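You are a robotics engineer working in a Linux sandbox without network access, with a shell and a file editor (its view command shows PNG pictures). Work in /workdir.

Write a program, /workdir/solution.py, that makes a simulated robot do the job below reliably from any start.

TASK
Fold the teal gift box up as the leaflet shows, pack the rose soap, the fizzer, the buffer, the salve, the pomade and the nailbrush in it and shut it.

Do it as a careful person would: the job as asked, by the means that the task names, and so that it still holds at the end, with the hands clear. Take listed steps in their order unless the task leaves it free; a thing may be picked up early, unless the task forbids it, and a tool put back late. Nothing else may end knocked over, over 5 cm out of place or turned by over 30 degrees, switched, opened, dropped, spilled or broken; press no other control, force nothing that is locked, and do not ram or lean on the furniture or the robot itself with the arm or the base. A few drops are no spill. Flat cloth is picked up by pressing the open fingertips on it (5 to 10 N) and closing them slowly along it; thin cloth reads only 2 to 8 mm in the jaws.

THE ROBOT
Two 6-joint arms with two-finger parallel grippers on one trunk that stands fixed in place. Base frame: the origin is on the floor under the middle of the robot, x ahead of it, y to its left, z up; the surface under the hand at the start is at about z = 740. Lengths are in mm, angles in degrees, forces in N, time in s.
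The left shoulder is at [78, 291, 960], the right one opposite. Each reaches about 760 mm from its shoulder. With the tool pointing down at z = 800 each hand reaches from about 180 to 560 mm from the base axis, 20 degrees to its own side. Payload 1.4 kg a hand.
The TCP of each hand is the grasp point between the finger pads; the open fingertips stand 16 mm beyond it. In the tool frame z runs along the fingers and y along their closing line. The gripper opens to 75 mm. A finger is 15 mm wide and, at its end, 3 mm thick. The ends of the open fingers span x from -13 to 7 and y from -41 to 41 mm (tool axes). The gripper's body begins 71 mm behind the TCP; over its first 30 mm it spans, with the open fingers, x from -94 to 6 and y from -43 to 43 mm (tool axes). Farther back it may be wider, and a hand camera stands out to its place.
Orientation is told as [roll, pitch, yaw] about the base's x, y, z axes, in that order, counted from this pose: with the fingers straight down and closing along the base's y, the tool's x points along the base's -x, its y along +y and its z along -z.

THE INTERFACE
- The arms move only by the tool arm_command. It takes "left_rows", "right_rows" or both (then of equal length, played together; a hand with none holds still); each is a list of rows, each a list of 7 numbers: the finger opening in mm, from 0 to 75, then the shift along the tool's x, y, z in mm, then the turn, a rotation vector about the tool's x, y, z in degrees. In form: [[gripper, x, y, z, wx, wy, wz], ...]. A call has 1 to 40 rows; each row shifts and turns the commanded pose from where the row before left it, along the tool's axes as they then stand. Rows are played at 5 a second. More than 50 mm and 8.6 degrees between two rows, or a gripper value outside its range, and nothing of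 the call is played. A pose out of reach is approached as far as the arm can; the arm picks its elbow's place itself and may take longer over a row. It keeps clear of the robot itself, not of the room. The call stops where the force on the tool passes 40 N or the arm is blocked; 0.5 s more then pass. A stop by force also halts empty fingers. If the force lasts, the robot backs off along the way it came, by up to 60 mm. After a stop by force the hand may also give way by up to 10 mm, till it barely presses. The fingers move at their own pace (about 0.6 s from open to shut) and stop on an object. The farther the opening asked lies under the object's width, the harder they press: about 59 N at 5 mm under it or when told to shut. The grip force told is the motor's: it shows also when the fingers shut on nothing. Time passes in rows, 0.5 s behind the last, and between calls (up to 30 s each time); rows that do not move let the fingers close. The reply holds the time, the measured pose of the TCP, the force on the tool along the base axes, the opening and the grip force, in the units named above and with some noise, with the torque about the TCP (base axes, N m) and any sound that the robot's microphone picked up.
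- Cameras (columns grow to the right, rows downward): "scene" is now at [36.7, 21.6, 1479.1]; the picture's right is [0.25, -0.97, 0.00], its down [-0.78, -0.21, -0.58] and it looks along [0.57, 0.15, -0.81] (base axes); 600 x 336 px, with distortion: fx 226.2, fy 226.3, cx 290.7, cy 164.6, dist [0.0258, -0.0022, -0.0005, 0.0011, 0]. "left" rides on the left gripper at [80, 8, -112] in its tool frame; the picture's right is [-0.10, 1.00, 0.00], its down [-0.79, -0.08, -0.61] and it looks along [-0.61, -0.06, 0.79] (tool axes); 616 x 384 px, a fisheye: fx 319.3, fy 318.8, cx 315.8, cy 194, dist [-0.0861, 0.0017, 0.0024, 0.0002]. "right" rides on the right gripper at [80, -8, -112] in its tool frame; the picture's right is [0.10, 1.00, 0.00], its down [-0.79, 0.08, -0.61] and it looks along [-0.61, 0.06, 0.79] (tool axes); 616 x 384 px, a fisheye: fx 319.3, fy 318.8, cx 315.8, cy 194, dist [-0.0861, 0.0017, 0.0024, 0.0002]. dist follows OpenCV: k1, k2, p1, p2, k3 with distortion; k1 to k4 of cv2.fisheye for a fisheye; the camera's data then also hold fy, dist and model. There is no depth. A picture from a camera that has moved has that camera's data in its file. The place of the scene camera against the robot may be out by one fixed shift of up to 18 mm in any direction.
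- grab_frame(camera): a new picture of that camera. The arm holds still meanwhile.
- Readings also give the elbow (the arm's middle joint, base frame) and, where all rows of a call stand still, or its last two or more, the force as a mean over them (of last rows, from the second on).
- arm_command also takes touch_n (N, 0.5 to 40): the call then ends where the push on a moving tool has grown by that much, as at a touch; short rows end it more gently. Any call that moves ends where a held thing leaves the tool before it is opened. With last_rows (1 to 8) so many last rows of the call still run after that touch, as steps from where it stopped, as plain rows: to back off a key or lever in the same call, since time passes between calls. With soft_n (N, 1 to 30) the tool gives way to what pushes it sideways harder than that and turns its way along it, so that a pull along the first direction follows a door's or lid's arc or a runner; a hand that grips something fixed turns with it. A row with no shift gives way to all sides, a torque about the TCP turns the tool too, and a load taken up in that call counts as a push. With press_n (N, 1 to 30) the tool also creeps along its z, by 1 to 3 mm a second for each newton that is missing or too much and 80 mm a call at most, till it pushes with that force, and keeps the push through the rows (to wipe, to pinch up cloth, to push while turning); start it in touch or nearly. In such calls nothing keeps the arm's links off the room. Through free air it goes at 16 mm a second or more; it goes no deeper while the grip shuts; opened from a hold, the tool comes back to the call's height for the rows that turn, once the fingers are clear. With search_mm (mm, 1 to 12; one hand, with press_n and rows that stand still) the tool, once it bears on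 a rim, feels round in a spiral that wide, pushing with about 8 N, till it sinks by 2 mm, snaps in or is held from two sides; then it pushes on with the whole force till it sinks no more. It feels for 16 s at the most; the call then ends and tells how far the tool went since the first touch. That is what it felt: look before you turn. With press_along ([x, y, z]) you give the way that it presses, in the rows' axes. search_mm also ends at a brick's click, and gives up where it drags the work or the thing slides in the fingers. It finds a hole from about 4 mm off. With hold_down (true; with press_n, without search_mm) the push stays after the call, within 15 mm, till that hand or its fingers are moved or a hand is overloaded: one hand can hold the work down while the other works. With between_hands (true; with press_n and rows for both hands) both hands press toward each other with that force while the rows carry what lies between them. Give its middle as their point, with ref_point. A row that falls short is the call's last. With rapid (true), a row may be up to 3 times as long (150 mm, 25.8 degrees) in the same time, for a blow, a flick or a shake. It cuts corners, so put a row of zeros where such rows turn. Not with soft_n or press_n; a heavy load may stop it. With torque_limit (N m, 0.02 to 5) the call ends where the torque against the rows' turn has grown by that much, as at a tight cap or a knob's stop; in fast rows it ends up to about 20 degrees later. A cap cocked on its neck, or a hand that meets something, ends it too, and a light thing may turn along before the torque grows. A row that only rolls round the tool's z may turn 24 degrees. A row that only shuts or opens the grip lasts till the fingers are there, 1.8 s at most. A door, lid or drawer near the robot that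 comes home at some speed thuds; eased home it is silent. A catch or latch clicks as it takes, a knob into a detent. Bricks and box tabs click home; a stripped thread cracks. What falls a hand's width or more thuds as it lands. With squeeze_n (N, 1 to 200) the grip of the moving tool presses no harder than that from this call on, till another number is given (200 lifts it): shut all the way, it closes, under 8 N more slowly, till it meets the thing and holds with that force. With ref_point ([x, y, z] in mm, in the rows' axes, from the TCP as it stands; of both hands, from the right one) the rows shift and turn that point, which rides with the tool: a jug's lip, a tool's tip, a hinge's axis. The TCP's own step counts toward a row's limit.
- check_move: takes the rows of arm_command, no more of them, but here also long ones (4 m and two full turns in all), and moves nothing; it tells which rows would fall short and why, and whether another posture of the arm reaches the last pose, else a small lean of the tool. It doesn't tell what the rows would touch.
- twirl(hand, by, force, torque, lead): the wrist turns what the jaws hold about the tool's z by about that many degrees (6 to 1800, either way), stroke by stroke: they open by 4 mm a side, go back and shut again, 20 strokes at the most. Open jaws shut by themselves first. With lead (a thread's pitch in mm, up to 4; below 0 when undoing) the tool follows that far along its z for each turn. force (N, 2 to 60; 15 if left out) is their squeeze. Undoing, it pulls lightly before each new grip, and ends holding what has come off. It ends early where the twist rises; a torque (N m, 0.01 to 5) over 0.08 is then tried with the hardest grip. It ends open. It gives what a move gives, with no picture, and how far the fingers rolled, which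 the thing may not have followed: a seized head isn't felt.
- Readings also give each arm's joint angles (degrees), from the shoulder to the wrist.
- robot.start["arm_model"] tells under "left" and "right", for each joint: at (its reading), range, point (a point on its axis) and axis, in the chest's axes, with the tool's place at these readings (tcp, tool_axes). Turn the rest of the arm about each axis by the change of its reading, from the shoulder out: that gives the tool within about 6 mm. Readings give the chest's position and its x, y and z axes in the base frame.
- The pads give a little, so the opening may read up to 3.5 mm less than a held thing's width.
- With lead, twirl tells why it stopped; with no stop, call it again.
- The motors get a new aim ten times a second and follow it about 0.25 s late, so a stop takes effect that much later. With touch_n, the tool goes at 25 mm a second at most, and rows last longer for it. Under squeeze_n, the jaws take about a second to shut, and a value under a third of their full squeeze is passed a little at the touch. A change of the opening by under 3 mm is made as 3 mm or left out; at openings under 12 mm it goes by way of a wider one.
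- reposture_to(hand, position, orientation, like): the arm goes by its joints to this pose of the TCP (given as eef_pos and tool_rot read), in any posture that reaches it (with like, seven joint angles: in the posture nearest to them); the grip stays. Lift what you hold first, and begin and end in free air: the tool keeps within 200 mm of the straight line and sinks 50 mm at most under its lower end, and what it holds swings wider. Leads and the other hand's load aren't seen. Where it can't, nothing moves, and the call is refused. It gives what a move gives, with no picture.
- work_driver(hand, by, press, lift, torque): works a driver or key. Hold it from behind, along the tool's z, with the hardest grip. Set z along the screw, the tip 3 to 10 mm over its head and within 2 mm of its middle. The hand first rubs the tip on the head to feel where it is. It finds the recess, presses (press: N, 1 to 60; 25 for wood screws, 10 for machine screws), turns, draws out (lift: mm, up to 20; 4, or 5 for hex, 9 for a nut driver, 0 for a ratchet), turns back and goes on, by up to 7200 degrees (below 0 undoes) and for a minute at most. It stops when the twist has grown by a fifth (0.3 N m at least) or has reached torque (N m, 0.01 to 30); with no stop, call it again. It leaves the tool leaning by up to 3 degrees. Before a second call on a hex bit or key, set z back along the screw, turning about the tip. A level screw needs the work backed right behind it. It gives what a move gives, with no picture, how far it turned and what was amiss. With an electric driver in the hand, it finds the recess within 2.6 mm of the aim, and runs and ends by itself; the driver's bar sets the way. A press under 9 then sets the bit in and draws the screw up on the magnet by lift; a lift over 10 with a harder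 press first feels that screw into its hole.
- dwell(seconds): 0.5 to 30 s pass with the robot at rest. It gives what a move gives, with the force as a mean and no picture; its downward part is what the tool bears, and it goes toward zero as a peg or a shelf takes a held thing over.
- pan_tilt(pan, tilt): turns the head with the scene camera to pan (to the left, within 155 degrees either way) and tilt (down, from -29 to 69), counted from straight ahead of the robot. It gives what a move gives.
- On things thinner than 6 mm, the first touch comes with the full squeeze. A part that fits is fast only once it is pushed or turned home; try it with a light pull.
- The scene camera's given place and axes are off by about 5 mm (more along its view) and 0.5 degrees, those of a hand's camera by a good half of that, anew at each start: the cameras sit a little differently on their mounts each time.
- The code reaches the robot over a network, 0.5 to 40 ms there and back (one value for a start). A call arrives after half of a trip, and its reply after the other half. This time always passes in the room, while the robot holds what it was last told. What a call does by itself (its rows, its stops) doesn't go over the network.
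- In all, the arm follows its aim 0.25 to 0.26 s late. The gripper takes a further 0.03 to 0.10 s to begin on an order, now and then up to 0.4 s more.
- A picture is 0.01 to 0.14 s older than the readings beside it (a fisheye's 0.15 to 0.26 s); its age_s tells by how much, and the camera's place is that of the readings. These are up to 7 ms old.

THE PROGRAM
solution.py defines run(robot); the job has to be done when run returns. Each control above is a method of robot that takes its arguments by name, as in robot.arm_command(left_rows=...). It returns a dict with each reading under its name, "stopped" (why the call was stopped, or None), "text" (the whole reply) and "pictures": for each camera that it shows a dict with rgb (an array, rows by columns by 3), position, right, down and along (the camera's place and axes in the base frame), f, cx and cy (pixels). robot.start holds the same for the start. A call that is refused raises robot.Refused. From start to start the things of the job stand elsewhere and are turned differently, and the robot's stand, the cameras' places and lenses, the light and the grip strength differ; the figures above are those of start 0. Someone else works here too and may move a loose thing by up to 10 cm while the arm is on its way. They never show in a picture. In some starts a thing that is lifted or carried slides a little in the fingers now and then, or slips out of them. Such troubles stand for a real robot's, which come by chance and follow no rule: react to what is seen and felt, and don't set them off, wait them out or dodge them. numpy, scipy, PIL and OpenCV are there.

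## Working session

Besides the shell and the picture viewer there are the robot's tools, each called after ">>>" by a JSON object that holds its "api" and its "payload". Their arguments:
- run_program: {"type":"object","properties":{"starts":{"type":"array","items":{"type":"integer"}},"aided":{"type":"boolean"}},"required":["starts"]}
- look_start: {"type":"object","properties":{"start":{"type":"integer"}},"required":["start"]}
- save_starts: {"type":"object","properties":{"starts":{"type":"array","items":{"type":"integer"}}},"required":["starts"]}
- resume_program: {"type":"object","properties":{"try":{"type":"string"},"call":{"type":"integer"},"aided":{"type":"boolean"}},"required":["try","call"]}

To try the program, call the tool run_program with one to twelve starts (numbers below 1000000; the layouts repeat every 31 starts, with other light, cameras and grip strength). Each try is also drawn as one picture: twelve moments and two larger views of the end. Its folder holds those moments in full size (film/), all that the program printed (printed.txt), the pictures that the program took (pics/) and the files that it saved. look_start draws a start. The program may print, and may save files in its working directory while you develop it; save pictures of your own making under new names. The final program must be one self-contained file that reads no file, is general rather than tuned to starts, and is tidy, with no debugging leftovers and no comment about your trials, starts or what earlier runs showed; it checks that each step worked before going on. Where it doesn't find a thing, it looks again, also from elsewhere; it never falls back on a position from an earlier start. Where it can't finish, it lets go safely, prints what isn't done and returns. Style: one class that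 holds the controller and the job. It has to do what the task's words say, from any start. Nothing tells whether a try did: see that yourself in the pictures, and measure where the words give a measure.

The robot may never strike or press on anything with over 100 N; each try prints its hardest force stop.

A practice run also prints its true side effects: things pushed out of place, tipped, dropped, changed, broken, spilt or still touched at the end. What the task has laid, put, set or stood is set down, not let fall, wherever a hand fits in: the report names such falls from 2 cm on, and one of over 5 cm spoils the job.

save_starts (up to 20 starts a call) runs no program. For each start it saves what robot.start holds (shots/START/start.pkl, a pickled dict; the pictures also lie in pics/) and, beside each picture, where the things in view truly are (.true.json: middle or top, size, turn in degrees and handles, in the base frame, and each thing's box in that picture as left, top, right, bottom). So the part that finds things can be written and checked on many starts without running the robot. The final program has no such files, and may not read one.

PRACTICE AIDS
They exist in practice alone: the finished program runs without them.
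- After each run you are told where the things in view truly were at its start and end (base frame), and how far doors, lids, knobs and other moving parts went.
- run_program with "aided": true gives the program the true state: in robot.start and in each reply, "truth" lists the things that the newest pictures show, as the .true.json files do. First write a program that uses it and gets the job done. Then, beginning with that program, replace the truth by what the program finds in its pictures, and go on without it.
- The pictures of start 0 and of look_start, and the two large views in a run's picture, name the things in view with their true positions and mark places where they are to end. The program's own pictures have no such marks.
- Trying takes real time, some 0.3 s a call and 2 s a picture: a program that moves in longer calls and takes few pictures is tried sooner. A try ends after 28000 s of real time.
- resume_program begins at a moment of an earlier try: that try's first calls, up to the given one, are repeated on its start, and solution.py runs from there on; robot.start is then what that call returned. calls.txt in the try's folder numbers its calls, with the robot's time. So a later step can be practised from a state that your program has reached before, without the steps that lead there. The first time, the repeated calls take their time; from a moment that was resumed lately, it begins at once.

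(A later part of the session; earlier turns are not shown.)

```bash
cd /workdir && cat src/a_head.py
```

```text
"""Fold the teal mailer box, pack the six toiletries in it and shut it.

Lengths are in mm, angles in degrees, forces in N.  The box frame has its origin under
the middle of the box's floor, x away from the robot, y toward the lid and z up.
"""
import re
from contextlib import suppress
from functools import partial
from itertools import product
from types import SimpleNamespace

import cv2
import numpy as np
from scipy.optimize import least_squares
from scipy.spatial.transform import Rotation

EX, EY, EZ = np.eye(3)
TABLE = 740.0
DECK_X, DECK_Z = 180.0, 893.0  # front edge of the robot's deck
SIDE = {"left": 1.0, "right": -1.0}
SHOULDER = {hand: np.array([60.0, 300.0 * side, 960.0]) for hand, side in SIDE.items()}
OTHER = {"left": "right", "right": "left"}

TIP = np.array([0.0, 0.0, 16.0])  # between the fingertips, in tool axes
PAD = np.array([0.0, 0.0, 8.0])  # where the fingers hold an item
JOINT_LOW = np.array([-148.0, -88.0, 18.0, -88.0, 2.0, -118.0])
JOINT_HIGH = np.array([148.0, 118.0, 150.0, 88.0, 178.0, 118.0])
JOINT_FRICTION = np.array([0.28, 0.72, 0.55, 0.42, 0.40, 0.45])  # lag it causes
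JOINT_STIFFNESS = np.array([80.0, 80.0, 80.0, 10.0, 10.0, 10.0])  # N m / rad
JOINT_GIVE = np.array([0.02, 0.02, 0.03, 0.55, 0.6, 0.6])  # degrees / N m, unseen by the motors
# Arm calibration: joint offsets, base shift, base tilt, sag, camera turn, camera shift.
CAL_MEAN = np.r_[np.zeros(9), 0.0, -1.3, 0.06, 0.05, 0.4, 0.7, np.zeros(6)]
CAL_SPREAD = np.r_[[3.5] * 6, 25, 15, 15, 0.7, 0.7, 0.05, 0.1, 0.3, 0.5, [0.4] * 3, [4.0] * 3]

# An item's slot is its place in the box, ahead and to the left of the middle.  Its look is how
# it shows against the table from afar: lightness, red less green, blue less green, and strength.
ITEM_FIELDS = "name", "length", "width", "height", "round", "slot", "look"
ITEMS = [
    ("rose soap", 52, 34, 20, False, (0, -29), (0.19, 0.13, 0.21, 0.30)),
    ("fizzer", 36, 36, 20, False, (54, -35), (0.12, -0.02, 0.36, 0.32)),
    ("salve", 36, 36, 18, True, (-54, -35), (0.25, -0.05, 0.11, 0.23)),
    ("pomade", 42, 42, 19, True, (0, 33), (0.16, -0.15, 0.07, 0.30)),
    ("buffer", 56, 24, 20, False, (55, 28), (0.02, -0.19, 0.28, 0.31)),
    ("nailbrush", 60, 28, 13, False, (-55, 27), (-0.34, 0.03, -0.06, 0.17)),
]
LOOK_SPREAD = np.array([0.08, 0.025, 0.03, 0.04])
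MAP = np.dstack(np.mgrid[150:900:2.5, -720:720:2.5])  # x and y of the table map's cells

# Where the box is worked on: its least x, its least distance behind the table's edge, and its y.
STATIONS = {
    "far wall": (375, 55, -40),
    "near wall": (410, 113, -40),
    "ears": (375, 45, -10),
    "front wall": (375, 80, -10),
    "far wing": (400, 60, -105),
    "near wing": (400, 108, -105),
    "flap": (400, 60, -105),
    "lid": (390, 50, -80),
    "packing": (375, 62, 0),
}

DARK = 22.0  # colours cannot be told below this brightness
CARD = 3.0
GENTLE = 10.0  # squeeze on the items
LOW = 34.0  # a panel raised by less than this does not slide up a finger
ABOVE = 0.0, 75.0, 65.0, 45.0  # roll, opening, height and offset of a pinch held over its crease


def unit(v):
    v = np.asarray(v, float)
    return v / np.linalg.norm(v, axis=-1, keepdims=True)


def cos(a):
    return np.cos(np.radians(a))


def sin(a):
    return np.sin(np.radians(a))


def turn(vector):
    """Matrix of a rotation vector."""
    return cv2.Rodrigues(np.radians(np.asarray(vector, float)))[0]


def turn_vector(matrix):
    return Rotation.from_matrix(matrix).as_rotvec(degrees=True)


def tool_axes(along, camera_side):
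    """Tool orientation from the way the fingers point and the side its camera is on."""
    z = unit(along)
    x = unit(camera_side - np.dot(camera_side, z) * z)
    return np.column_stack([x, np.cross(z, x), z])


def frame(axes, origin):
    T = np.eye(4)
    T[:3, :3], T[:3, 3] = axes, origin
    return T


def place(T, points):
    return np.asarray(points, float) @ T[:3, :3].T + T[:3, 3]


def inverse_kinematics(hand, p, R):
    """Joint angles of the nominal arm for a TCP pose, None if it is too far."""
    s, x, z = SIDE[hand], R[:, 0], R[:, 2]
    wrist = p - 166.2 * z - 44.0 * x - SHOULDER[hand]
    azimuth = np.arctan2(wrist[1], wrist[0])
    out = np.array([np.cos(azimuth), np.sin(azimuth), 0.0])
    across = np.array([-out[1], out[0], 0.0])
    pitch = np.arctan2(z @ out, z[2]) % (2 * np.pi)
    r = wrist @ out - 73.9 * np.sin(pitch) - 20.0
    h = wrist[2] - 73.9 * np.cos(pitch)
    bend = (r * r + h * h - 264.0**2 - 252.2**2) / (2 * 264.0 * 252.2)
    if abs(bend) > 1:
        return None
    elbow = np.arccos(bend)
    q2 = np.arctan2(r, h) - np.arctan2(252.2 * np.sin(elbow), 264.0 + 252.2 * bend)
    q3 = elbow + np.radians(13.76)
    lean = np.arcsin(np.clip(z @ across, -1, 1))
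    link = out * np.sin(pitch) + EZ * np.cos(pitch)
    x0 = out * np.cos(pitch) - EZ * np.sin(pitch)
    y0 = across * np.cos(lean) - link * np.sin(lean)
    roll = np.arctan2(x @ y0, x @ x0)
    return np.degrees([-s * azimuth, q2, q3, pitch - q2 - q3, np.pi / 2 + s * lean, -s * roll])


def forward_kinematics(hand, q):
    """TCP, tool axes, joint places and joint axes of the nominal arm."""
    s = SIDE[hand]
    out = np.array([cos(q[0]), -s * sin(q[0]), 0.0])
    across = np.array([-out[1], out[0], 0.0])
    pitch = q[1] + q[2] + q[3]
    upper, fore, link, x0 = (
        out * sin(a) + EZ * cos(a) for a in (q[1], q[1] + q[2] - 13.76, pitch, pitch + 90)
    )
    foot = SHOULDER[hand]
    places = np.cumsum([foot, 20.0 * out, 264.0 * upper, 252.2 * fore, 73.9 * link, 0 * out], 0)
    lean = s * (q[4] - 90)
    z = link * cos(lean) + across * sin(lean)
    y0 = across * cos(lean) - link * sin(lean)
    x, y = x0 * cos(q[5]) - s * y0 * sin(q[5]), y0 * cos(q[5]) + s * x0 * sin(q[5])
    axes = np.array([-s * EZ, across, across, across, -s * x0, -s * z])
    return places[4] + 166.2 * z + 44.0 * x, np.column_stack([x, y, z]), places, axes


def joint_errors(hand, q, cal):
    """True minus read joint angles: fixed offsets and the sag under the arm's weight."""
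    _, R, places, axes = forward_kinematics(hand, q)
    middles = np.vstack([(places[1:4] + places[2:5]) / 2, places[4] + R @ [10.0, 0.0, 62.0]])
    weights = np.array([1.3, 0.9, 0.45, 1.15]) * 9.81e-3
    errors = cal[:6].copy()
    for j in range(1, 5):
        lever = weights[j - 1 :] @ (middles[j - 1 :] - places[j])
        errors[j] += cal[10 + j] * (lever[0] * axes[j, 1] - lever[1] * axes[j, 0])
    return errors


def true_pose(hand, q, cal):
    """Calibrated TCP, tool axes and joint places for joint readings."""
    p, R, places, _ = forward_kinematics(hand, q + joint_errors(hand, q, cal))
    tilt = turn([cal[9], cal[10], 0.0])
    T = frame(tilt, places[0] + cal[6:9] - tilt @ places[0])
    return place(T, p), tilt @ R, place(T, places)


def true_joints(hand, p, R, cal):
    """Joint readings that put the real TCP at a pose, None if it is too far."""
    tilt = turn([cal[9], cal[10], 0.0])
    foot = SHOULDER[hand]
    q = inverse_kinematics(hand, tilt.T @ (p - foot - cal[6:9]) + foot, tilt.T @ R)
    return None if q is None else q - joint_errors(hand, q - cal[:6], cal)


def joint_margin(q):
    return -99.0 if q is None else min((q - JOINT_LOW).min(), (JOINT_HIGH - q).min())


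def arm_spheres(hand, q, cal, opening):
    """Rows of x, y, z, radius that cover fingers, gripper, camera and arm."""
    s = SIDE[hand]
    spheres = []
    for back in (3, 10, 18, 27, 38, 52, 70):
        radius = 2.5 + 0.15 * back
        for x in np.linspace(9 - radius, radius - 5 - 0.69 * back, 2 if back < 15 else 4):
            y = opening / 2 + radius - 1
            spheres += [(x, y, 16 - back, radius), (x, -y, 16 - back, radius)]
    spheres += [(x, y, -86, 17) for x in (-79, -56, -32, -9) for y in (-28, 0, 28)]
    spheres += [(-44, 0, z, 32) for z in (-112, -138, -164)]
    spheres += [(x, 8 * s, -127, 9) for x in range(0, 72, 12)] + [(88, 8 * s, -122, 22)]
    spheres = np.array(spheres, float)
    p, R, places = true_pose(hand, q, cal)
    spheres[:, :3] = spheres[:, :3] @ R.T + p
    motor = s * forward_kinematics(hand, q)[3][4]
    links = [(*(places[4] + 50 * motor), 33), (*((places[3] + places[4]) / 2 + 30 * motor), 30)]
    links += [(*c, 40) for c in np.linspace(places[3], places[2], 8)]
    links += [(*c, 50) for c in np.linspace(places[2], places[1], 6)]
    return np.vstack([spheres, links])


def make_panels():
    """The flat blank: each panel's parent, crease, outward direction, length and outline."""

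    def mirrored(points):
        return [(-x, y) for x, y in points[::-1]]

    def panel(parent, crease, outward, outline):
        outline = np.array(outline, float)
        return SimpleNamespace(
            parent=parent,
            crease=np.array([*crease, CARD / 2]),
            outward=np.array([*outward, 0.0]),
            length=((outline - crease) @ outward).max(),
            outline=outline,
        )

    middle = {
        "floor": (None, 0.0, 1, [(96.5, -81.6), (96.5, 81.6)]),
        "front wall": ("floor", -81.6, -1, [(96.5, -130.7), (96.5, -81.6)]),
        "rim": ("front wall", -130.7, -1, [(94, -137.3), (94, -130.7)]),
        "inner wall": ("rim", -137.3, -1, [(91, -183.3), (94, -137.3)]),
        "back wall": ("floor", 81.6, 1, [(95.5, 81.6), (95.5, 130.6)]),
        "lid": ("back wall", 130.6, 1, [(92, 130.6), (92, 283.7)]),
        "flap": ("lid", 283.7, 1, [(87, 283.7), (75, 324.7)]),
    }
    panels = {
        name: panel(parent, (0, y), (0, way), half + mirrored(half))
        for name, (parent, y, way, half) in middle.items()
    }
    wall = [(96.5, -78), (145.6, -78), (145.6, 78), (96.5, 78)]
    front_ear = [(99, -78), (99, -137.5), (133, -137.5), (144, -119), (144, -78)]
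    back_ear = [(99, 78), (144, 78), (144, 117), (133, 134.5), (99, 134.5)]
    wing = [(92, 137.5), (100, 139.5), (108, 144), (117.5, 154.5), (133, 181), (133, 261)]
    for side, s, shape in (("near", -1, mirrored), ("far", 1, list)):
        name = side + " wall"
        panels[name] = panel("floor", (96.5 * s, 0), (s, 0), shape(wall))
        panels[side + " front ear"] = panel(name, (121 * s, -78), (0, -1), shape(front_ear))
        panels[side + " back ear"] = panel(name, (121 * s, 78), (0, 1), shape(back_ear))
        panels[side + " wing"] = panel("lid", (92 * s, 221), (s, 0), shape(wing + [(92, 276.5)]))
    return panels


PANELS = make_panels()
CREASES = list(PANELS)[1:]
TRAY = ["front wall", "rim", "inner wall", "near wall", "far wall"]
TRAY += ["near front ear", "far front ear"]  # the panels that the tabs lock square


def panel_frames(box, angles):
    """For each panel the transform from the flat blank to where it is folded to."""
    frames = {"floor": box}
    for name in CREASES:
        panel = PANELS[name]
        R = turn(angles[name] * np.array([panel.outward[1], -panel.outward[0], 0.0]))
        frames[name] = frames[panel.parent] @ frame(R, panel.crease - R @ panel.crease)
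    return frames


def make_edges():
    """Points and outward normals along every panel's outline, and the panels' face planes."""
    points, normals, owners, planes = [], [], [], []
    carried = np.zeros((len(PANELS), len(CREASES)))
    for index, (name, panel) in enumerate(PANELS.items()):
        faces = [(0, 0, -1, 0)]
        for a, b in zip(panel.outline, np.roll(panel.outline, -1, 0)):
            length = np.linalg.norm(b - a)
            normal = np.array([b[1] - a[1], a[0] - b[0]]) / length
            faces.append((*normal, 0, -normal @ a))
            for t in np.linspace(3, length - 3, max(1, int(length / 5))):
                x, y = a + (b - a) * t / length
                on_tab = y < -183 and 42 < abs(x) < 80
                if not on_tab:
                    points.append((x, y, CARD / 2))
                    normals.append((*normal, 0))
                    owners.append(index)
        planes.append(faces + [(0, 0, 1, -CARD)] * (9 - len(faces)))
        while name != "floor":
            carried[index, CREASES.index(name)] = 1
            name = PANELS[name].parent
    points, normals, planes = np.array(points), np.array(normals), np.array(planes, float)
    beyond = planes[..., :3] @ (points + 0.5 * normals).T + planes[..., 3:]
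    return SimpleNamespace(
        points=points,
        normals=normals,
        owners=np.array(owners),
        creased=(beyond < 0).all(1).any(0),
        planes=planes,
        carried=carried,
    )


EDGES = make_edges()


def card_points(frames):
    """Points along the outlines of all panels."""
    T = np.array(list(frames.values()))[EDGES.owners]
    return np.einsum("nij,nj->ni", T[:, :3, :3], EDGES.points) + T[:, :3, 3]


def card_distance(frames, points):
    """How far points are at least from the nearest panel."""
    planes = EDGES.planes @ np.linalg.inv(list(frames.values()))
    return (planes[..., :3] @ points.T + planes[..., 3:]).max(1).min(0)


def cast(eye, rays, frames):
    """Distance along each ray to each panel, infinite for a miss."""
    planes = EDGES.planes @ np.linalg.inv(list(frames.values()))
    slope = planes[..., :3] @ rays.T
    t = -(planes @ [*eye, 1.0])[..., None] / (slope + 1e-12)
    enter = np.where(slope < 0, t, 0.0).max(1)
    leave = np.where(slope >= 0, t, np.inf).min(1)
    return np.where(enter < leave, enter, np.inf)


def project(view, points):
    """Pixels of points of the room."""
    X = (np.asarray(points, float) - view.eye) @ view.axes
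    k = view.distortion
    if view.fisheye:
        r = np.hypot(X[..., 0], X[..., 1]) + 1e-9
        t = np.minimum(np.arctan2(r, X[..., 2]), 1.5)
        flat = X[..., :2] * (t * np.polyval([*k[3::-1], 1], t * t) / r)[..., None]
    else:
        x, y = (X[..., i] / np.maximum(X[..., 2], 1) for i in (0, 1))
        r2 = np.minimum(x * x + y * y, 4)
        gain = np.polyval([k[4], k[1], k[0], 1], r2) + 2 * (k[2] * y + k[3] * x)
        flat = np.stack([x * gain + k[3] * r2, y * gain + k[2] * r2], -1)
    return flat * view.focal + view.centre


def sight_lines(view, pixels):
    """Unit rays through pixels, in the room's axes."""
    pixels = np.asarray(pixels, float).reshape(-1, 1, 2)
    K = np.diag([*view.focal, 1.0])
    K[:2, 2] = view.centre
    if view.fisheye:
        flat = cv2.fisheye.undistortPoints(pixels, K, view.distortion[:4])
    else:
        flat = cv2.undistortPoints(pixels, K, view.distortion)
    return unit(np.column_stack([flat[:, 0], np.ones(len(flat))])) @ view.axes.T


def at_height(view, rays, z):
    return view.eye + rays * ((z - view.eye[2]) / np.minimum(rays[:, 2], -1e-3))[:, None]


def sample(image, pixels):
    pixels = pixels.astype(np.float32)
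    return cv2.remap(image, pixels[..., 0], pixels[..., 1], cv2.INTER_LINEAR, None, 1)


def unhidden(view, rays):
    """Which rays lie in the picture and pass clear of the robot's arms and deck."""
    pixels = project(view, view.eye + 100 * rays)
    inside = ((pixels > 5) & (pixels < np.array(view.rgb.shape[1::-1]) - 6)).all(1)
    offsets = view.arms[:, :3] - view.eye
    distances = np.linalg.norm(offsets, axis=1)
    outside = distances > view.arms[:, 3] + 15
    widths = (view.arms[outside, 3] + 2) / distances[outside] + 0.01
    hidden = (rays @ unit(offsets[outside]).T > np.sqrt(1 - widths**2)).any(1)
    if not view.fisheye:
        hidden |= at_height(view, rays, DECK_Z)[:, 0] < DECK_X
    return inside & ~hidden & (rays @ view.axes[:, 2] > 0.5)


def outline(view, frames):
    """The points where teal should be seen to end, at the background or at a dark cut edge.

    Gives the points, the directions away from the teal, the panels they move with and
    whether the end is a clear one rather than a thin line between two teal faces.
    """
    T, middle = np.array(list(frames.values()))[EDGES.owners], card_points(frames)
    shown = unhidden(view, unit(middle - view.eye))
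    shown[0] |= not shown.any()  # OpenCV takes no empty arrays
    T, middle, owners = T[shown], middle[shown], EDGES.owners[shown]
    side = np.einsum("nij,nj->ni", T[:, :3, :3], EDGES.normals[shown])
    rays, distances = unit(middle - view.eye), np.linalg.norm(middle - view.eye, axis=1)
    facing = (rays * T[:, :3, 2]).sum(1)
    face = -T[:, :3, 2] * np.sign(facing)[:, None] * CARD / 2
    away = unit(np.cross(np.cross(side, face), rays) + 1e-9)
    away *= np.sign((away * (side - face * ((rays * side).sum(1) < 0)[:, None])).sum(1))[:, None]
    cut = np.maximum(-2 * (away * face).sum(1), 0) / distances
    inside, *behind = (
        cast(view.eye, unit(middle + face - view.eye) + away * gap[:, None], frames).min(0)
        for gap in (0 * cut - 0.022, cut + 0.003, cut + 0.014)
    )
    seen, wide = np.min(behind, 0) > distances + 10, cut * view.focal[0] > 3.5
    lit = sample(view.rgb, project(view, middle + face - 2 * away)[None])[0].max(1) > DARK
    shaded = (face[:, 2] < 0.1) & (not view.fisheye)
    creased, alone = EDGES.creased[shown], np.isinf(behind).all(0)
    first = seen & lit & ~shaded & np.isfinite(inside) & (alone | ~creased)
    second = seen & (wide | shaded) & np.isfinite(behind).all(0) & ~creased
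    face[creased & (cut > 0)] *= -1
    return (
        np.vstack([(middle + face)[first], (middle - face)[second]]),
        np.vstack([away[first], -away[second]]),
        np.r_[owners[first], owners[second]],
        np.r_[(wide | alone)[first], wide[second]],
    )


def find_edges(view, points, away, free, reach):
    """Look across each expected edge for the real one.  Gives its pixel and if it was found."""
    pixels = project(view, points)
    across = unit(project(view, points + away) - pixels)
    steps = np.arange(-reach - 3, reach + 3.1, 0.5)
    lines = pixels[:, None] + across[:, None] * steps[:, None]
    tint, teal = sample(view.rgb, lines) @ [-1.0, 0.5, 0.5], sample(view.teal, lines) > 0.5
    drop = tint[:, 4:-8] - tint[:, 8:-4]
    drop = np.where(free[:, None], drop, abs(drop))
    peak = (drop >= np.roll(drop, 1, 1)) & (drop >= np.roll(drop, -1, 1))
    contrast = np.minimum(drop / (abs(tint[:, :-12]) + 10), 0.6)
    ends = teal[:, :-12] & ~(teal[:, 12:] & free[:, None])
    score = contrast * (ends & peak & (contrast > 0.2))
    best = (score / (1 + (steps[6:-6] / reach) ** 2)).argmax(1)
    rows = np.arange(len(best))
    near = tint[rows[:, None], best[:, None] + np.arange(13)]
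    slope = np.diff(near, axis=1) * (near[:, 8] - near[:, 4])[:, None]
    slope = np.maximum(slope - 0.4 * slope.max(1)[:, None], 0) + 1e-9
    offset = steps[best] + slope @ (np.arange(12) * 0.5 + 0.25) / slope.sum(1)
    return pixels + across * offset[:, None], score[rows, best] > 0


def fit_box(view, box, angles, pivot, spread, reaches):
    """Fit the box's pose and crease angles to its edges in one picture.

    spread is how far the guess may be out: three shifts, three turns about pivot, then the
    creases.  reaches are the search distances in pixels, from coarse to fine.
    """
    change = np.zeros(len(spread))
    fit = SimpleNamespace()
    for reach in (*reaches, None):
        R = turn(change[3:6])
        fit.box = frame(R, pivot + change[:3] - R @ pivot) @ box
        fit.angles = {n: angles[n] + d for n, d in zip(CREASES, change[6:])}
        if reach is None:
            return fit
        frames = panel_frames(fit.box, fit.angles)
        points, away, owners, free = outline(view, frames)
        fit.quality = fit.support = 0.0
        if free.sum() < 25:
            return fit
        pixels, found = find_edges(view, points, away, free, reach)
        found &= free | (reach <= 4)
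        if found.sum() < 20:
            return fit
        expected = free.sum()
        points, away, owners, free = points[found], away[found], owners[found], free[found]
        error = (sight_lines(view, pixels[found]) - unit(points - view.eye)) * away
        error = error.sum(1) * view.focal[0]
        gain = away * (view.focal[0] / np.linalg.norm(points - view.eye, axis=1))[:, None]
        J = [*gain.T, *np.radians(np.cross(points - pivot, gain)).T]
        for name, carried in zip(CREASES, EDGES.carried[owners].T):
            T = frames[name]
            arm = points - place(T, PANELS[name].crease)
            axis = np.cross(T[:3, :3] @ PANELS[name].outward, T[:3, 2])
            J.append(np.radians(np.cross(arm, gain) @ axis) * carried)
        J = np.array(J).T
        step = np.zeros(len(spread))
        for scale in reach * np.array([1.0, 0.5, 0.25, 0.25]):
            weight = np.where(free, 1.0, 0.3) / (1 + ((error - J @ step) / scale) ** 2) ** 2
            fit.information = J.T @ (J * weight[:, None]) * (3 / reach)
            total = fit.information + np.diag(spread**-2.0)
            pull = J.T @ (weight * error) * (3 / reach) - change / spread**2
            step = np.linalg.solve(total, pull)
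        change += step
        fit.quality = (free & (abs(error - J @ step) < 1.5)).sum() / expected
        fit.support = (fit.quality - 0.4) * expected
```

```bash
cd /workdir && cat src/b_motion.py src/c_sight.py
```

```text
class BoxPacker:
    """The two-arm controller and the job.  A step that cannot be done raises RuntimeError."""

    def __init__(self, robot):
        self.robot = robot
        self.reading = robot.start
        self.arms = {}
        for hand in SIDE:
            self.arms[hand] = SimpleNamespace(cal=CAL_MEAN.copy(), opening=75.0, box=None)
            self.resync(hand)
        self.head = np.eye(4)  # correction of the scene camera's given place
        self.box = np.eye(4)  # mirrored when the lid lies to the robot's right
        self.angles = dict.fromkeys(CREASES, 0.0)
        self.worked = set()  # creases that the present step may have changed
        self.clicks = 0
        self.locked = {}  # angles that the tabs have fixed
        self.front_hand, self.lid_hand = "right", "left"
        self.items = [SimpleNamespace(**dict(zip(ITEM_FIELDS, row)), packed=False) for row in ITEMS]
        self.load = None  # the hand that carries an item, and where it took it
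        self.table = None
        self.set_share = 0.68  # share of a fold beyond its elastic range that the card keeps

    # ------------------------------------------------------------------ motion

    def joints(self, hand):
        """Joint readings, made finer by the tool's pose, less what a push bends the arm by."""
        angles = Rotation.from_euler("xyz", self.reading[hand + "_tool_rot"], degrees=True)
        R = angles.as_matrix() @ np.diag([-1.0, 1.0, -1.0])
        fine = inverse_kinematics(hand, np.array(self.reading[hand + "_eef_pos"]), R)
        read = np.delete(self.reading[hand + "_joint angles"], 2)
        read = read if fine is None else np.clip(fine, read - 0.05, read + 0.05)
        return read - self.arms[hand].bend

    def opening(self, hand):
        return self.reading[hand + "_opening"]

    def resync(self, hand):
        """Take the measured pose as the commanded one."""
        arm = self.arms[hand]
        arm.bend, arm.doubtful = np.zeros(6), True
        arm.goal = self.joints(hand)
        arm.command = forward_kinematics(hand, arm.goal)[:2]
        arm.lead, arm.push, arm.point, arm.queue = np.zeros(6), np.zeros(3), TIP, []

    def feel_command(self, hand):
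        """After a stop, find the exact command again: moving joints trail it by their friction."""
        arm = self.arms[hand]
        if arm.doubtful:
            arm.doubtful = False
            trails, goal = [], arm.goal
            for way in (1, -1):
                self.add_goal(hand, goal + (way + 1) * JOINT_FRICTION * [1, -1, 1, -1, 1, 1])
                self.play()
                trails.append(inverse_kinematics(hand, *arm.command) - self.joints(hand))
            q = inverse_kinematics(hand, *arm.command) - np.mean(trails, 0)
            arm.command = forward_kinematics(hand, q)[:2]

    def pose(self, hand, point=TIP, q=None):
        """Where a point of the tool is, and the tool's axes."""
        p, R, _ = true_pose(hand, self.joints(hand) if q is None else q, self.arms[hand].cal)
        return p + R @ point, R

    def solve(self, hand, p, R, point=TIP):
        return true_joints(hand, p - R @ point, R, self.arms[hand].cal)

    def spheres(self, hand, q=None):
        q = self.joints(hand) if q is None else q
        return arm_spheres(hand, q, self.arms[hand].cal, self.opening(hand))

    def force(self, hand):
        """The push at the tool's working point, from how far each joint trails its command."""
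        arm = self.arms[hand]
        q = self.joints(hand) + arm.bend
        p, R, places, axes = forward_kinematics(hand, q)
        levers = np.cross(axes, p + R @ arm.point - places) / 1000
        lag = np.degrees(levers) / (JOINT_STIFFNESS * JOINT_FRICTION)[:, None]
        return np.linalg.pinv(lag) @ ((inverse_kinematics(hand, *arm.command) - q) / JOINT_FRICTION)

    def add_row(self, hand):
        """Queue the command that holds the goal against friction and gives the wanted push."""
        arm = self.arms[hand]
        p, R, places, axes = forward_kinematics(hand, arm.goal)
        torque = np.cross(axes, p + R @ arm.point - places) @ arm.push / 1000
        arm.bend = torque * JOINT_GIVE
        q = arm.goal + arm.lead + arm.bend + np.degrees(torque / JOINT_STIFFNESS)
        p, R = forward_kinematics(hand, np.clip(q, JOINT_LOW, JOINT_HIGH))[:2]
        arm.queue.append((arm.opening, p, R))

    def add_goal(self, hand, q):
        arm = self.arms[hand]
        step = q - arm.goal
        limit = np.maximum(JOINT_FRICTION, abs(arm.lead) - 0.1 * abs(step))
        arm.lead = np.clip(arm.lead + 3 * step, -limit, limit)
        arm.goal = q
        self.add_row(hand)

    def add_line(self, hand, p=None, R=None, point=None, opening=None, push=None, step=15.0):
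        """Queue a straight move of a point of the tool; what is not given stays as it is."""
        arm = self.arms[hand]
        arm.point = arm.point if point is None else point
        arm.opening = arm.opening if opening is None else float(np.clip(opening, 0, 75))
        p0, R0 = self.pose(hand, arm.point, arm.goal)
        push0 = arm.push
        shift = np.zeros(3) if p is None else p - p0
        twist = np.zeros(3) if R is None else turn_vector(R0.T @ R)
        more = np.zeros(3) if push is None else push - push0
        rows = [shift / step, twist / min(4, step / 2), more / min(4, step / 2)]
        count = int(np.linalg.norm(rows, axis=1).max()) + 1
        for t in np.arange(1, count + 1) / count:
            q = self.solve(hand, p0 + shift * t, R0 @ turn(twist * t), arm.point)
            if joint_margin(q) < -5:
                self.play()
                raise RuntimeError(f"the {hand} hand cannot reach")
            arm.push = push0 + more * t
            self.add_goal(hand, q)

    def next_rows(self, hand):
        """The rows that lead through as many of the queued poses as one call takes."""
        arm, rows = self.arms[hand], []
        while len(rows) < min(40, len(arm.queue)):
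            (p, R), (opening, p1, R1) = arm.command, arm.queue[len(rows)]
            shift, twist = R.T @ (p1 - p), turn_vector(R.T @ R1)
            parts = max(1, np.linalg.norm(shift) / 48, np.linalg.norm(twist) / 8.4)
            arm.command = p + R @ shift / parts, R @ turn(twist / parts)
            if parts > 1:
                arm.queue.insert(len(rows), (opening, *arm.command))
            rows.append(np.r_[opening, shift / parts, twist / parts].tolist())
        return rows

    def play(self, **options):
        """Send the queued moves of both arms, and check that they were carried out."""
        while any(arm.queue for arm in self.arms.values()):
            rows = {hand: self.next_rows(hand) for hand in SIDE if self.arms[hand].queue}
            done = max(map(len, rows.values()))
            for hand, own in rows.items():
                own += [[own[-1][0]] + [0.0] * 6] * (done - len(own))
            named = {hand + "_rows": own for hand, own in rows.items()}
            self.reading = self.robot.arm_command(**named, **options)
            stopped, text = self.reading["stopped"], self.reading["text"]
            self.clicks += text.count("click")
            emptied = re.search(r"stopped in row (\d+).*left the tool", text)
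            if emptied:
                done = int(emptied[1]) - 1
            elif stopped or "short by" in text:
                for hand in SIDE if stopped else rows:
                    self.resync(hand)
                raise RuntimeError(stopped or "an arm fell short of its way")
            for hand, arm in self.arms.items():
                arm.queue = arm.queue[done:]
                if emptied:
                    arm.command = forward_kinematics(hand, self.joints(hand) + arm.bend)[:2]
                    arm.doubtful = True
                    self.add_row(hand)

    def grip(self, hand, opening, squeeze=15.0):
        self.arms[hand].opening = float(np.clip(opening, 0, 75))
        self.add_row(hand)
        self.play(squeeze_n=squeeze)

    def move(self, hand, *where, squeeze=None, **how):
        self.add_line(hand, *where, **how)
        self.play(**({"squeeze_n": squeeze} if squeeze else {}))

    def wait(self, seconds=0.5):
        self.reading = self.robot.dwell(seconds=seconds)
        self.clicks += self.reading["text"].count("click")

    def settle(self, hand, tolerance=1.2):
        """Take out what friction has left between the goal and the arm."""
        arm = self.arms[hand]
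        for _ in range(3):
            miss = self.pose(hand)[0] - self.pose(hand, q=arm.goal)[0]
            if np.linalg.norm(miss) < tolerance:
                break
            error = arm.goal - self.joints(hand)
            way = np.sign(error)
            lead = way * np.clip(way * arm.lead + abs(error), 0.7 * JOINT_FRICTION, 3.0)
            arm.lead = np.where(abs(error) < 0.07, arm.lead, lead)
            self.add_row(hand)
            self.play()

    def insist(self, hand, limit, tolerance=2.5):
        """Push harder, up to a limit, until the tool is at its goal.  Tells if it got there."""
        arm = self.arms[hand]
        for last in (False, False, False, False, True):
            miss = self.pose(hand, arm.point, arm.goal)[0] - self.pose(hand, arm.point)[0]
            if last or np.linalg.norm(miss) < tolerance:
                return np.linalg.norm(miss) < tolerance
            p, R, places, axes = forward_kinematics(hand, arm.goal)
            levers = np.cross(axes, p + R @ arm.point - places)
            push = arm.push + np.linalg.solve(levers.T / JOINT_STIFFNESS @ levers, 1000 * miss)
            self.move(hand, push=push * min(1.0, limit / np.linalg.norm(push)), step=3.0)

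    def headroom(self, hand, q, height, card):
        """How far the hand is above a height over the table, above the box and above the deck."""
        spheres = self.spheres(hand, q)[:-12]
        x, y, z, radius = *place(np.linalg.inv(self.box), spheres[:, :3]).T, spheres[:, 3]
        under = (abs(card[:, 1:2] - y) < radius + 25) & (abs(x) < radius + 125)
        floor = np.maximum(height, (under * card[:, 2:]).max(0) + 22)
        floor = np.maximum(floor, (spheres[:, 0] - radius < DECK_X) * (DECK_Z + 22 - TABLE))
        return (z - radius - floor).min()

    def add_swing(self, hand, goal, height=60.0, opening=None):
        """Queue a move by the joints, arched so that the hand passes over everything."""
        if joint_margin(goal) < 0:
            raise RuntimeError(f"the {hand} hand cannot reach")
        arm = self.arms[hand]
        arm.opening = arm.opening if opening is None else opening
        card = card_points(panel_frames(np.eye(4), self.angles))
        count = int(abs((goal - arm.goal) / [3.0, 3.0, 4.0, 5.0, 5.0, 6.0]).max() * 1.3) + 2
        t, up = np.linspace(0, 1, count + 1), np.array([0.0, -1.0, 0.0, 0.0, 0.0, 0.0])
        path = arm.goal + np.outer(t - 0.06 * sin(360 * t), goal - arm.goal)
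        needed = [
            next((a for a in range(45) if self.headroom(hand, q + a * up, height, card) > 0), 45)
            for q in path
        ]
        arch = (needed - 2.5 * count * abs(t - t[:, None])).max(1)
        rise = [path[0] + a * up for a in np.arange(2.5, arch[1], 2.5)]
        fall = [goal + a * up for a in np.arange(0, max(arch[-2], 1), 2.5)[::-1]]
        for q in (*rise, *(path + np.outer(arch, up))[1:-1], *fall):
            self.add_goal(hand, q)

    def park(self, *hands):
        for hand in hands:
            self.add_swing(hand, np.array([-45.0, 5.0, 92.0, 75.0, 90.0, 0.0]), 100.0)
        self.play()
        for hand in hands:
            self.feel_command(hand)

    def box_pose(self, box, at, along, side, offset=np.zeros(3)):
        """Room pose for a pose in the box frame; offset leads from the tip to the point meant."""
        B = box[:3, :3]
        R = tool_axes(B @ along, B @ side)
        return place(box, at), R, TIP + R.T @ B @ offset

    def add_reach(self, hand, *pose, push=None, **how):
        """Queue a straight move in the box frame, as this hand last saw the box."""
        box = self.arms[hand].box
        push = None if push is None else box[:3, :3] @ push
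        self.add_line(hand, *self.box_pose(box, *pose), push=push, **how)

    def reach(self, hand, *pose, squeeze=None, **how):
        self.add_reach(hand, *pose, **how)
        self.play(**({"squeeze_n": squeeze} if squeeze else {}))

    def hover(self, hand, *pose, height=60.0, opening=None):
        self.arms[hand].box = self.box
        self.add_swing(hand, self.solve(hand, *self.box_pose(self.box, *pose)), height, opening)
        self.play()

    def margin(self, hand, *pose):
        return joint_margin(self.solve(hand, *self.box_pose(self.box, *pose)))

    def in_box(self, hand):
        """Where the tool's working point is in the box frame."""
        arm = self.arms[hand]
        return place(np.linalg.inv(arm.box), self.pose(hand, arm.point)[0])

    def lift(self, hand, height=75.0):
        """Stop pressing and go straight up."""
        arm = self.arms[hand]
        self.add_line(hand, push=np.zeros(3))
        p = self.pose(hand, arm.point, arm.goal)[0]
        self.move(hand, np.r_[p[:2], max(p[2], TABLE + height)], step=12.0)

    # ------------------------------------------------------------------- sight

    def snap(self, camera):
        """Take a picture and give it the camera's calibrated place."""
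        self.wait()
        picture = self.robot.grab_frame(camera=camera)["pictures"][camera]
        rgb = np.asarray(picture["rgb"], np.float32)
        r, g, b = cv2.split(cv2.GaussianBlur(rgb, (0, 0), 0.7))
        u, _, v = np.linalg.svd(np.column_stack([picture[k] for k in ("right", "down", "along")]))
        view = SimpleNamespace(
            camera=camera,
            rgb=rgb,
            teal=np.clip((np.minimum(g, b) - r - 0.3 * abs(g - b)) / (g + b + 10) / 0.22, 0, 1),
            focal=np.array([picture["f"], picture.get("fy", picture["f"])]),
            centre=np.array([picture["cx"], picture["cy"]]),
            distortion=np.array(picture.get("dist", [0.0] * 5), float),
            fisheye=picture.get("model") == "fisheye",
            mount=frame(u @ v, picture["position"]),
            arms=np.vstack([self.spheres(hand) for hand in SIDE]),
        )
        if camera in SIDE:
            view.joints = self.joints(camera)
            p, R = forward_kinematics(camera, view.joints)[:2]
            view.mount = np.linalg.inv(frame(R, p)) @ view.mount
        T = self.camera_frame(view)
        view.axes, view.eye = T[:3, :3], T[:3, 3]
        return view

    def camera_frame(self, view, cal=None):
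        if view.camera == "scene":
            return self.head @ view.mount
        cal = self.arms[view.camera].cal if cal is None else cal
        p, R, _ = true_pose(view.camera, view.joints, cal)
        return frame(R, p) @ view.mount @ frame(turn(cal[15:18]), cal[18:21])

    @staticmethod
    def laid_flat(box):
        """The nearest pose in which the box's floor lies on the table."""
        x = unit(box[:3, 0] * [1, 1, 0])
        y = np.cross(EZ, x) * np.sign(np.linalg.det(box))
        return frame(np.column_stack([x, y, EZ]), [*box[:2, 3], TABLE])

    def box_guesses(self, view, yaws):
        """Poses in which the box covers the picture's largest teal patch, the best first."""
        count, labels, stats, _ = cv2.connectedComponentsWithStats(np.uint8(view.teal > 0.5))
        pixels = np.argwhere(np.ones(labels.shape)[::4, ::4]) * 4
        rays = sight_lines(view, pixels[:, ::-1])
        spots = at_height(view, rays, TABLE)
        near = (abs(spots[:, :2] - [420, 0]) < [330, 520]).all(1) & unhidden(view, rays)
        rays, spots, labels = rays[near], spots[near], labels[tuple(pixels[near].T)]
        if not labels.any():
            return []
        patch = labels == np.bincount(labels)[1:].argmax() + 1
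        guesses = []
        for yaw in yaws:
            box = frame(turn(yaw * EZ) @ self.box[:3, :3], spots[patch].mean(0))
            for _ in range(2):
                covered = np.isfinite(cast(view.eye, rays, panel_frames(box, self.angles))).any(0)
                if covered.any():
                    box[:3, 3] += spots[patch].mean(0) - spots[covered].mean(0)
            guesses.append(((covered != patch).sum(), box))
        return [box for _, box in sorted(guesses, key=lambda guess: guess[0])]

    @staticmethod
    def scan_creases(view, fit, pivot, spread, names):
        """Improve a fit by trying every angle for some of the creases."""
        for name in sorted(names, key=CREASES.index):
            support = {}
            for angle in np.arange(0.0, 93.0 if name in ("back wall", "lid") else 121.0, 4.0):
                frames = panel_frames(fit.box, {**fit.angles, name: angle})
                points, away, _, clear = outline(view, frames)
                found = find_edges(view, points, away, clear, 4)[1] if clear.any() else clear
                support[angle] = (found - 0.4) @ clear
            for angle in sorted(support, key=support.get)[-2:]:
                other = fit_box(view, fit.box, {**fit.angles, name: angle}, pivot, spread, (6, 4, 3))
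                fit = max(fit, other, key=lambda fit: fit.support)
        return fit

    def find_box(self, yaws=range(-40, 41, 10), changed=()):
        """With both arms out of the way, find the box in the scene camera's picture."""
        self.park(*SIDE)
        doubt = 1.0 if np.allclose(self.head, np.eye(4)) else 0.01
        loose = 0.1 + 10.0 * np.isin(CREASES, changed)
        spread = np.r_[20, 20, doubt * np.array([12, 0.5, 0.5]), 8, loose]
        for pan, tilt in ((0, 62), (15, 52), (-15, 52)):
            self.reading = self.robot.pan_tilt(pan=pan, tilt=tilt)
            view = self.snap("scene")
            fits = [
                fit_box(view, box, self.angles, box[:3, 3], spread, (10, 6, 4, 2, 2))
                for box in self.box_guesses(view, yaws)[:4] + [self.box]
            ]
            fit = max(fits, key=lambda fit: fit.support)
            fit = self.scan_creases(view, fit, fit.box[:3, 3], spread, changed)
            self.fit = fit
            if fit.quality > 0.7:
                self.box, self.angles = self.laid_flat(fit.box), {**fit.angles, **self.locked}
                self.head = self.box @ np.linalg.inv(fit.box) @ self.head
                return
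        raise RuntimeError("the box cannot be found")

    def look(self, hand, *changed):
        """Measure the box from a hand's camera; changed are creases that were just worked."""
        self.worked.update(changed)
        self.feel_command(hand)
        view = self.snap(hand)
        tip = self.pose(hand)[0]
        loose = [0.3 + 0.03 * abs(self.angles[n]) * (n not in self.locked) for n in CREASES]
        loose += 15.0 * np.isin(CREASES, changed)
        loose += 6.0 * np.array([" ear" in n and PANELS[n].parent in changed for n in CREASES])
        spread = np.r_[8, 8, 2.5, 0.4, 0.4, 3, loose]
        fit = fit_box(view, self.box, self.angles, tip, spread, (30, 16, 8, 4, 3))
        fit = self.scan_creases(view, fit, tip, spread, changed)
        self.fit = fit
        if fit.quality < 0.6:
            raise RuntimeError("the box is not where it was")
        self.arms[hand].box, self.box = fit.box, self.laid_flat(fit.box)
        self.angles = {**fit.angles, **self.locked}

    def viewpoints(self, hand, count):
        """Well spread postures from which a hand's camera sees much of the flat blank."""
        random = np.random.default_rng(1)
        postures = []
        for _ in range(1500):
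            heading = turn(EZ * (random.uniform(-115, 115) - 30 * SIDE[hand]))
            R = turn([*random.uniform(-32, 32, 2), 0]) @ heading @ tool_axes(-EZ, -EX)
            target = place(self.box, [random.uniform(-70, 70), random.uniform(-110, 250), 0])
            eye = target - R @ [-0.4, 0.0, 0.92] * random.uniform(190, 300)
            tip = eye - R @ [80.0, 0.0, -128.0]
            q = self.solve(hand, tip, R)
            if tip[2] > TABLE + 55 and tip[1] * SIDE[hand] > -120 and joint_margin(q) > 5:
                x = self.spheres(hand, q)[:-12, 0]
                if x.max() < 530 and x.min() > 150 and self.headroom(hand, q, 55.0, EDGES.points) > 0:
                    postures.append((eye[2], q))
        postures = np.array([q for _, q in sorted(postures, key=lambda entry: -entry[0])])
        chosen = list(postures[:1])
        while len(chosen) < min(count, len(postures)):
            apart = np.linalg.norm((postures[:, None] - chosen) * [1, 1, 1, 1, 1.5, 0.7], axis=2)
            chosen.append(postures[apart.min(1).argmax()])
        return chosen[:1] + sorted(chosen[1:], key=lambda q: q[5] * -np.sign(chosen[0][5]))

    def calibrate_arm(self, hand):
        """Learn the arm's and its camera's errors from pictures of the flat blank."""
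        arm = self.arms[hand]
        spread = np.r_[25, 25, 15, 4, 4, 4, [0.1] * len(CREASES)]
        sightings = []

        def misfit(cal):
            errors = [(cal - CAL_MEAN) / CAL_SPREAD]
            for view, tip, box, weight in sightings:
                moved = frame(view.axes, view.eye) @ np.linalg.inv(self.camera_frame(view, cal))
                D = moved @ self.box @ np.linalg.inv(box)
                errors.append(weight @ np.r_[place(D, tip) - tip, turn_vector(D[:3, :3])])
            return np.concatenate(errors)

        for q in self.viewpoints(hand, 12):
            self.add_swing(hand, q, opening=0.0)
            self.play()
            view, tip = self.snap(hand), self.pose(hand)[0]
            fit = fit_box(view, self.box, self.angles, tip, spread, (50, 40, 25, 12, 6, 3, 3))
            if fit.quality > 0.65:
                seen = np.linalg.inv(fit.information[:6, :6] + np.diag(spread[:6] ** -2))
                doubt = seen + np.diag([0.4] * 3 + [0.08] * 3) ** 2
                sightings.append((view, tip, fit.box, np.linalg.cholesky(np.linalg.inv(doubt)).T))
                arm.cal = least_squares(misfit, arm.cal, loss="soft_l1", f_scale=2, max_nfev=8).x
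        self.park(hand)
        self.misfit = misfit(arm.cal)
        return len(sightings) >= 8 and np.median(abs(misfit(arm.cal))) < 1.8

    def calibrate(self):
        """Find the flat blank and calibrate both arms on it."""
        self.find_box(range(0, 360, 10))
        self.box[:3, 0] *= np.sign(self.box[0, 0])
        self.lid_hand = "left" if self.box[1, 1] > 0 else "right"
        self.front_hand = OTHER[self.lid_hand]
        for hand in SIDE:
            for _ in range(3):
                before = self.box
                calibrated = self.calibrate_arm(hand)
                self.find_box()
                if calibrated and abs((self.box - before) * [200, 200, 0, 1]).max() < 2.5:
                    break
            else:
                raise RuntimeError(f"the {hand} arm cannot be calibrated")
```

```bash
cd /workdir && cat src/d_fold.py
```

```text
    # ----------------------------------------------------------------- folding

    def slant(self, hand, *spots):
        """Finger and camera directions, in the box frame, for work at some spots.

        The tool leans toward its shoulder, no more than it must.
        """
        out = place(self.box, np.mean(spots, 0)) - SHOULDER[hand]
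        out = self.box[:3, :3].T @ unit(out * [1, 1, 0])
        slants = [(out * sin(lean) - EZ * cos(lean), -out) for lean in range(0, 45, 4)]
        spots = [spot + z * EZ for spot in spots for z in (0, 70)]
        return max(slants, key=lambda s: min(18, *(self.margin(hand, spot, *s) for spot in spots)))

    def hold(self, hand, spot, force, slant=None):
        """Press the box to the table with a fingertip."""
        spot = np.array([*spot, CARD])
        slant = slant or self.slant(hand, spot)
        self.hover(hand, spot + 75 * EZ, *slant, opening=0.0)
        self.look(hand)
        self.add_reach(hand, spot + 5 * EZ, *slant, step=10.0)
        self.reach(hand, spot, *slant, push=-force * EZ, step=2.0)

    def withdraw(self, *hands):
        for hand in hands:
            self.lift(hand)
        self.park(*hands)

    def station(self, name):
        """The pose in which the box is within reach for a part of the work."""
        (x, inset, y), mirror = STATIONS[name], SIDE[self.lid_hand]
        x = max(x, self.table.edge + inset)
        return frame(np.diag([1.0, mirror, 1.0]), [x, y * mirror, TABLE])

    def slide_blank(self, station):
        """Slide the blank to a station, with a fingertip of each hand pressed on it."""
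        spots = {self.front_hand: CARD * EZ - 25 * EY, self.lid_hand: CARD * EZ + 190 * EY}
        goal = self.station(station)
        for _ in range(6):
            self.find_box()
            start = self.box
            ways = {hand: place(goal, spot) - place(start, spot) for hand, spot in spots.items()}
            far = max(np.linalg.norm(way) for way in ways.values())
            if far < 12:
                return
            slants = {}
            for hand, spot in spots.items():
                slants[hand] = self.slant(hand, spot, spot + 1.2 * ways[hand] @ start[:3, :3])
                self.hover(hand, spot + 70 * EZ, *slants[hand], opening=0.0)
            for hand, spot in spots.items():
                self.look(hand)
                self.reach(hand, spot + 4 * EZ, *slants[hand], step=10.0)
            for hand, spot in spots.items():
                self.add_reach(hand, spot, *slants[hand], push=-7 * EZ, step=1.6)
            self.play()
            twist = turn_vector(goal[:3, :3] @ start[:3, :3].T)
            for hand, spot in spots.items():
                first = self.pose(hand, q=self.arms[hand].goal)[0] - place(start, spot)
                pull = 4 * ways[hand] / max(np.linalg.norm(ways[hand]), 15)
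                self.add_line(hand, push=pull * 0.99 - 7 * EZ)
                for t in np.linspace(0, 1.15 + 7 / far, int(far / 8) + 3)[1:]:
                    box = frame(turn(twist * t) @ start[:3, :3], (start + (goal - start) * t)[:3, 3])
                    self.add_line(hand, place(box, spot) + first)
            self.play()
            for hand in spots:
                self.add_line(hand, self.pose(hand)[0] + 3 * EZ, push=np.zeros(3))
            self.play()
            for hand in spots:
                self.lift(hand)
            self.box = goal
        raise RuntimeError("the blank does not slide into place")

    @staticmethod
    def pinch_pose(plan, roll, gap, height=0.0, back=None):
        """One fingertip stands back from a crease; the other is rolled up about it."""
        outward, tilt = plan.panel.outward, plan.twist * max(roll - 10, 0)
        across = outward * cos(roll) + EZ * sin(roll)
        along = (outward * sin(roll) - EZ * cos(roll)) * cos(tilt) + plan.side * sin(tilt)
        height += CARD / 2 + 2 * sin(roll) + 4 * abs(sin(tilt))
        anchor = plan.spot - (back or plan.back) * outward + height * EZ
        return anchor, along, plan.side, -across * gap / 2

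    @staticmethod
    def pinch_gap(plan, roll, angle):
        """The opening at which such a pinch holds its panel at an angle."""
        ahead = angle - roll
        if ahead < 90:
            return plan.back * cos(roll) + plan.panel.length * cos(ahead) + CARD / 2 * sin(ahead)
        return (CARD / 2 + plan.back * sin(angle) + CARD * cos(angle)) / sin(ahead)

    def plan_pinch(self, hand, name, goal, liked=EZ):
        """The pinch, among places along a crease, in which the hand can roll farthest."""
        panel, angle = PANELS[name], max(self.angles[name], 0.0)
        tangent = np.cross(EZ, panel.outward)
        plans = []
        for shift, side, twist in product(range(-36, 37, 18), (tangent, -tangent), (0, -0.5, 0.5)):
            for roll in range(58 if angle < LOW else 46, 9, -4):
                plan = SimpleNamespace(panel=panel, angle=angle, side=side, twist=twist, roll=roll)
                plan.spot = panel.crease + shift * tangent
                plan.back, plan.goal, plan.limit = 5.0, roll + angle, goal
                if angle >= LOW:
                    back = (panel.length - 12) * sin(goal - roll) / sin(roll)
                    plan.back, plan.goal = min(back, 48.0, 68 - panel.length * cos(angle)), goal
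                poses = [ABOVE, (-6, 70, 8), (10, 70, 15), (roll, 70)]
                poses.append((roll, self.pinch_gap(plan, roll, plan.goal)))
                worst = min(self.margin(hand, *self.pinch_pose(plan, *pose)) for pose in poses)
                if worst > 2:
                    plan.merit = roll + 0.1 * min(worst, 20) + 5 * side @ liked
                    plan.merit -= 0.02 * abs(shift) + 6 * abs(twist)
                    plans.append(plan)
                    break
        if not plans:
            raise RuntimeError(f"the {name} is out of reach")
        return max(plans, key=lambda plan: plan.merit)

    def pinch(self, hand, plan, dip):
        """Pin the card at a crease with one finger and fold the panel up with the other.

        dip is how much lower than the pinning fingertip the other one is set.
        Gives the angle that the panel was folded to.
        """
        pose, gap_at = partial(self.pinch_pose, plan), partial(self.pinch_gap, plan)
        width = gap_at(0, plan.angle)
        gap, level = min(75.0, width + 10), -np.degrees(dip / width)
        above = 8 + plan.panel.length * sin(plan.angle)
        self.add_reach(hand, *pose(level, gap, above), opening=gap, step=10.0)
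        self.reach(hand, *pose(level, gap, 7), step=10.0)
        self.settle(hand, 2.5)
        self.add_reach(hand, *pose(level, gap), push=-4.0 * EZ, step=1.2)
        self.reach(hand, *pose(level, gap), push=-20.0 * EZ, step=6.0)
        roll = (self.pry if plan.angle < LOW else self.bend_over)(hand, plan, level)
        held = self.opening(hand)
        reached = min(np.arange(roll, 180.0), key=lambda angle: abs(gap_at(roll, angle) - held - 4))
        for gap in np.linspace(held, 70, 6)[1:]:
            self.add_reach(hand, *pose(roll, gap), opening=gap, push=-5.0 * EZ * (gap < 70))
        self.add_reach(hand, *pose(max(roll - 10, 10), 70, 15))
        self.reach(hand, *pose(*ABOVE), opening=75.0)
        return 0.0 if plan.angle < 15 and held < width - 20 else reached

    def pry(self, hand, plan, level):
        """Take a low panel between its crease and its edge, and roll it up."""
        pose = partial(self.pinch_pose, plan)
        plan.back = 0.0
        width = self.pinch_gap(plan, 0, plan.angle)
        least = self.pinch_gap(plan, plan.roll, plan.limit) - 2 if plan.angle >= 15 else 0.0
        asked = np.clip(least, width - 20, width - 8)
        self.reach(hand, *pose(level, width - 2), opening=asked, squeeze=24.0)
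        self.wait()
        for roll in np.minimum([2, 15, 30, 45, 60], plan.roll):
            self.reach(hand, *pose(roll, self.opening(hand) + 2), step=5.0, squeeze=15.0)
            lost = plan.angle < 15 and self.opening(hand) < width - 15
            if roll == plan.roll or lost:
                return roll

    def bend_over(self, hand, plan, level):
        """Close the fingers while rolling, so that the outer one pushes a raised panel over."""
        closing = 8.0
        for roll in np.minimum([level, 3, 8, 14, 21, 28, 35, 42] + [50] * 6, plan.roll):
            gap = self.opening(hand)
            angle = plan.goal if roll == plan.roll else min(plan.goal, roll + 78)
            asked = max(gap - closing - 10, self.pinch_gap(plan, roll, angle) - 4)
            pose = self.pinch_pose(plan, roll, max(gap - closing, asked) + 2)
            self.reach(hand, *pose, opening=asked, push=-20.0 * EZ, step=4.0, squeeze=13.0)
            closing = np.clip(gap - self.opening(hand), 0, 8)
            if roll == plan.roll and closing < 1:
                break
        return roll

    def fold(self, hand, name, rest, limit):
        """Fold a panel over, at most to limit, until it stays near the angle rest."""
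        side, misses = EZ, 0
        for _ in range(12):
            angle = self.angles[name]
            goal = min(limit if angle > 50 else 125, 18 + rest / self.set_share)
            plan = self.plan_pinch(hand, name, goal, side)
            if side @ plan.side < 0.5:
                side = plan.side
                self.hover(hand, *self.pinch_pose(plan, *ABOVE), opening=75.0)
                self.look(hand, name)
                continue
            reached = self.pinch(hand, plan, CARD + 1 + misses % 3 if angle < 8 else 1.5)
            self.angles[name] = max(angle, (reached - 18) * self.set_share)
            self.look(hand, name)
            if reached > goal - 6 and angle >= LOW:
                self.set_share = float(np.clip(self.angles[name] / (goal - 18), 0.5, 0.9))
            misses += self.angles[name] < angle + 3
            if self.angles[name] > rest - 4 or goal == limit < reached + 8:
                break
        if self.angles[name] < rest - 20:
            raise RuntimeError(f"the {name} does not stay up")

    def fold_side_wall(self, name):
        self.slide_blank(name)
        self.fold(self.front_hand, name, 84, 143)

    def ear_pose(self, name, angle, height=0.0):
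        """The fingers stand astride an ear, which is turned to an angle."""
        panel = PANELS[name]
        wall = (self.angles[panel.parent] + 86) / 2
        T = panel_frames(np.eye(4), {**self.angles, name: angle, panel.parent: wall})[name]
        way = np.sign(panel.crease[0])
        side = way * (panel.outward * cos(max(angle, 20)) - way * EX * sin(max(angle, 20)))
        top = place(T, [144 * way, *panel.crease[1:]] + 38 * panel.outward)
        return top + height * EZ, -EZ, side, 19 * EZ - 6 * side

    def fold_ear(self, hand, name):
        """Turn an ear in between the nearly shut fingers, which spares the wall that bears it."""
        pose = partial(self.ear_pose, name)
        self.hover(hand, *pose(30, 40), opening=60.0)
        self.look(hand, name)
        for goal in (147, 152, 156):
            angle = max(self.angles[name], 0.0)
            if angle > 62:
                return
            self.add_reach(hand, *pose(angle, 25), opening=70.0)
            self.reach(hand, *pose(angle), step=8.0)
            self.settle(hand, 5.0)
            self.grip(hand, 5.0)
            for now in np.linspace(angle, goal, 16):
                self.add_reach(hand, *pose(now))
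            self.play()
            for now in np.linspace(goal, 75, 8):
                self.add_reach(hand, *pose(now), opening=5.0 if now > 115 else 18.0)
            self.reach(hand, *pose(75, 45), opening=50.0, step=8.0)
            self.angles[name] = 72.0
            self.look(hand, name)
        raise RuntimeError(f"the {name} does not stay in")

    def fold_ears(self):
        self.slide_blank("ears")
        for end, hand, y in (("front", self.front_hand, 200), ("back", self.lid_hand, -160)):
            self.hold(OTHER[hand], (0, y), 12.0)
            for side in ("far", "near"):
                self.fold_ear(hand, f"{side} {end} ear")
            self.withdraw(*SIDE)
```

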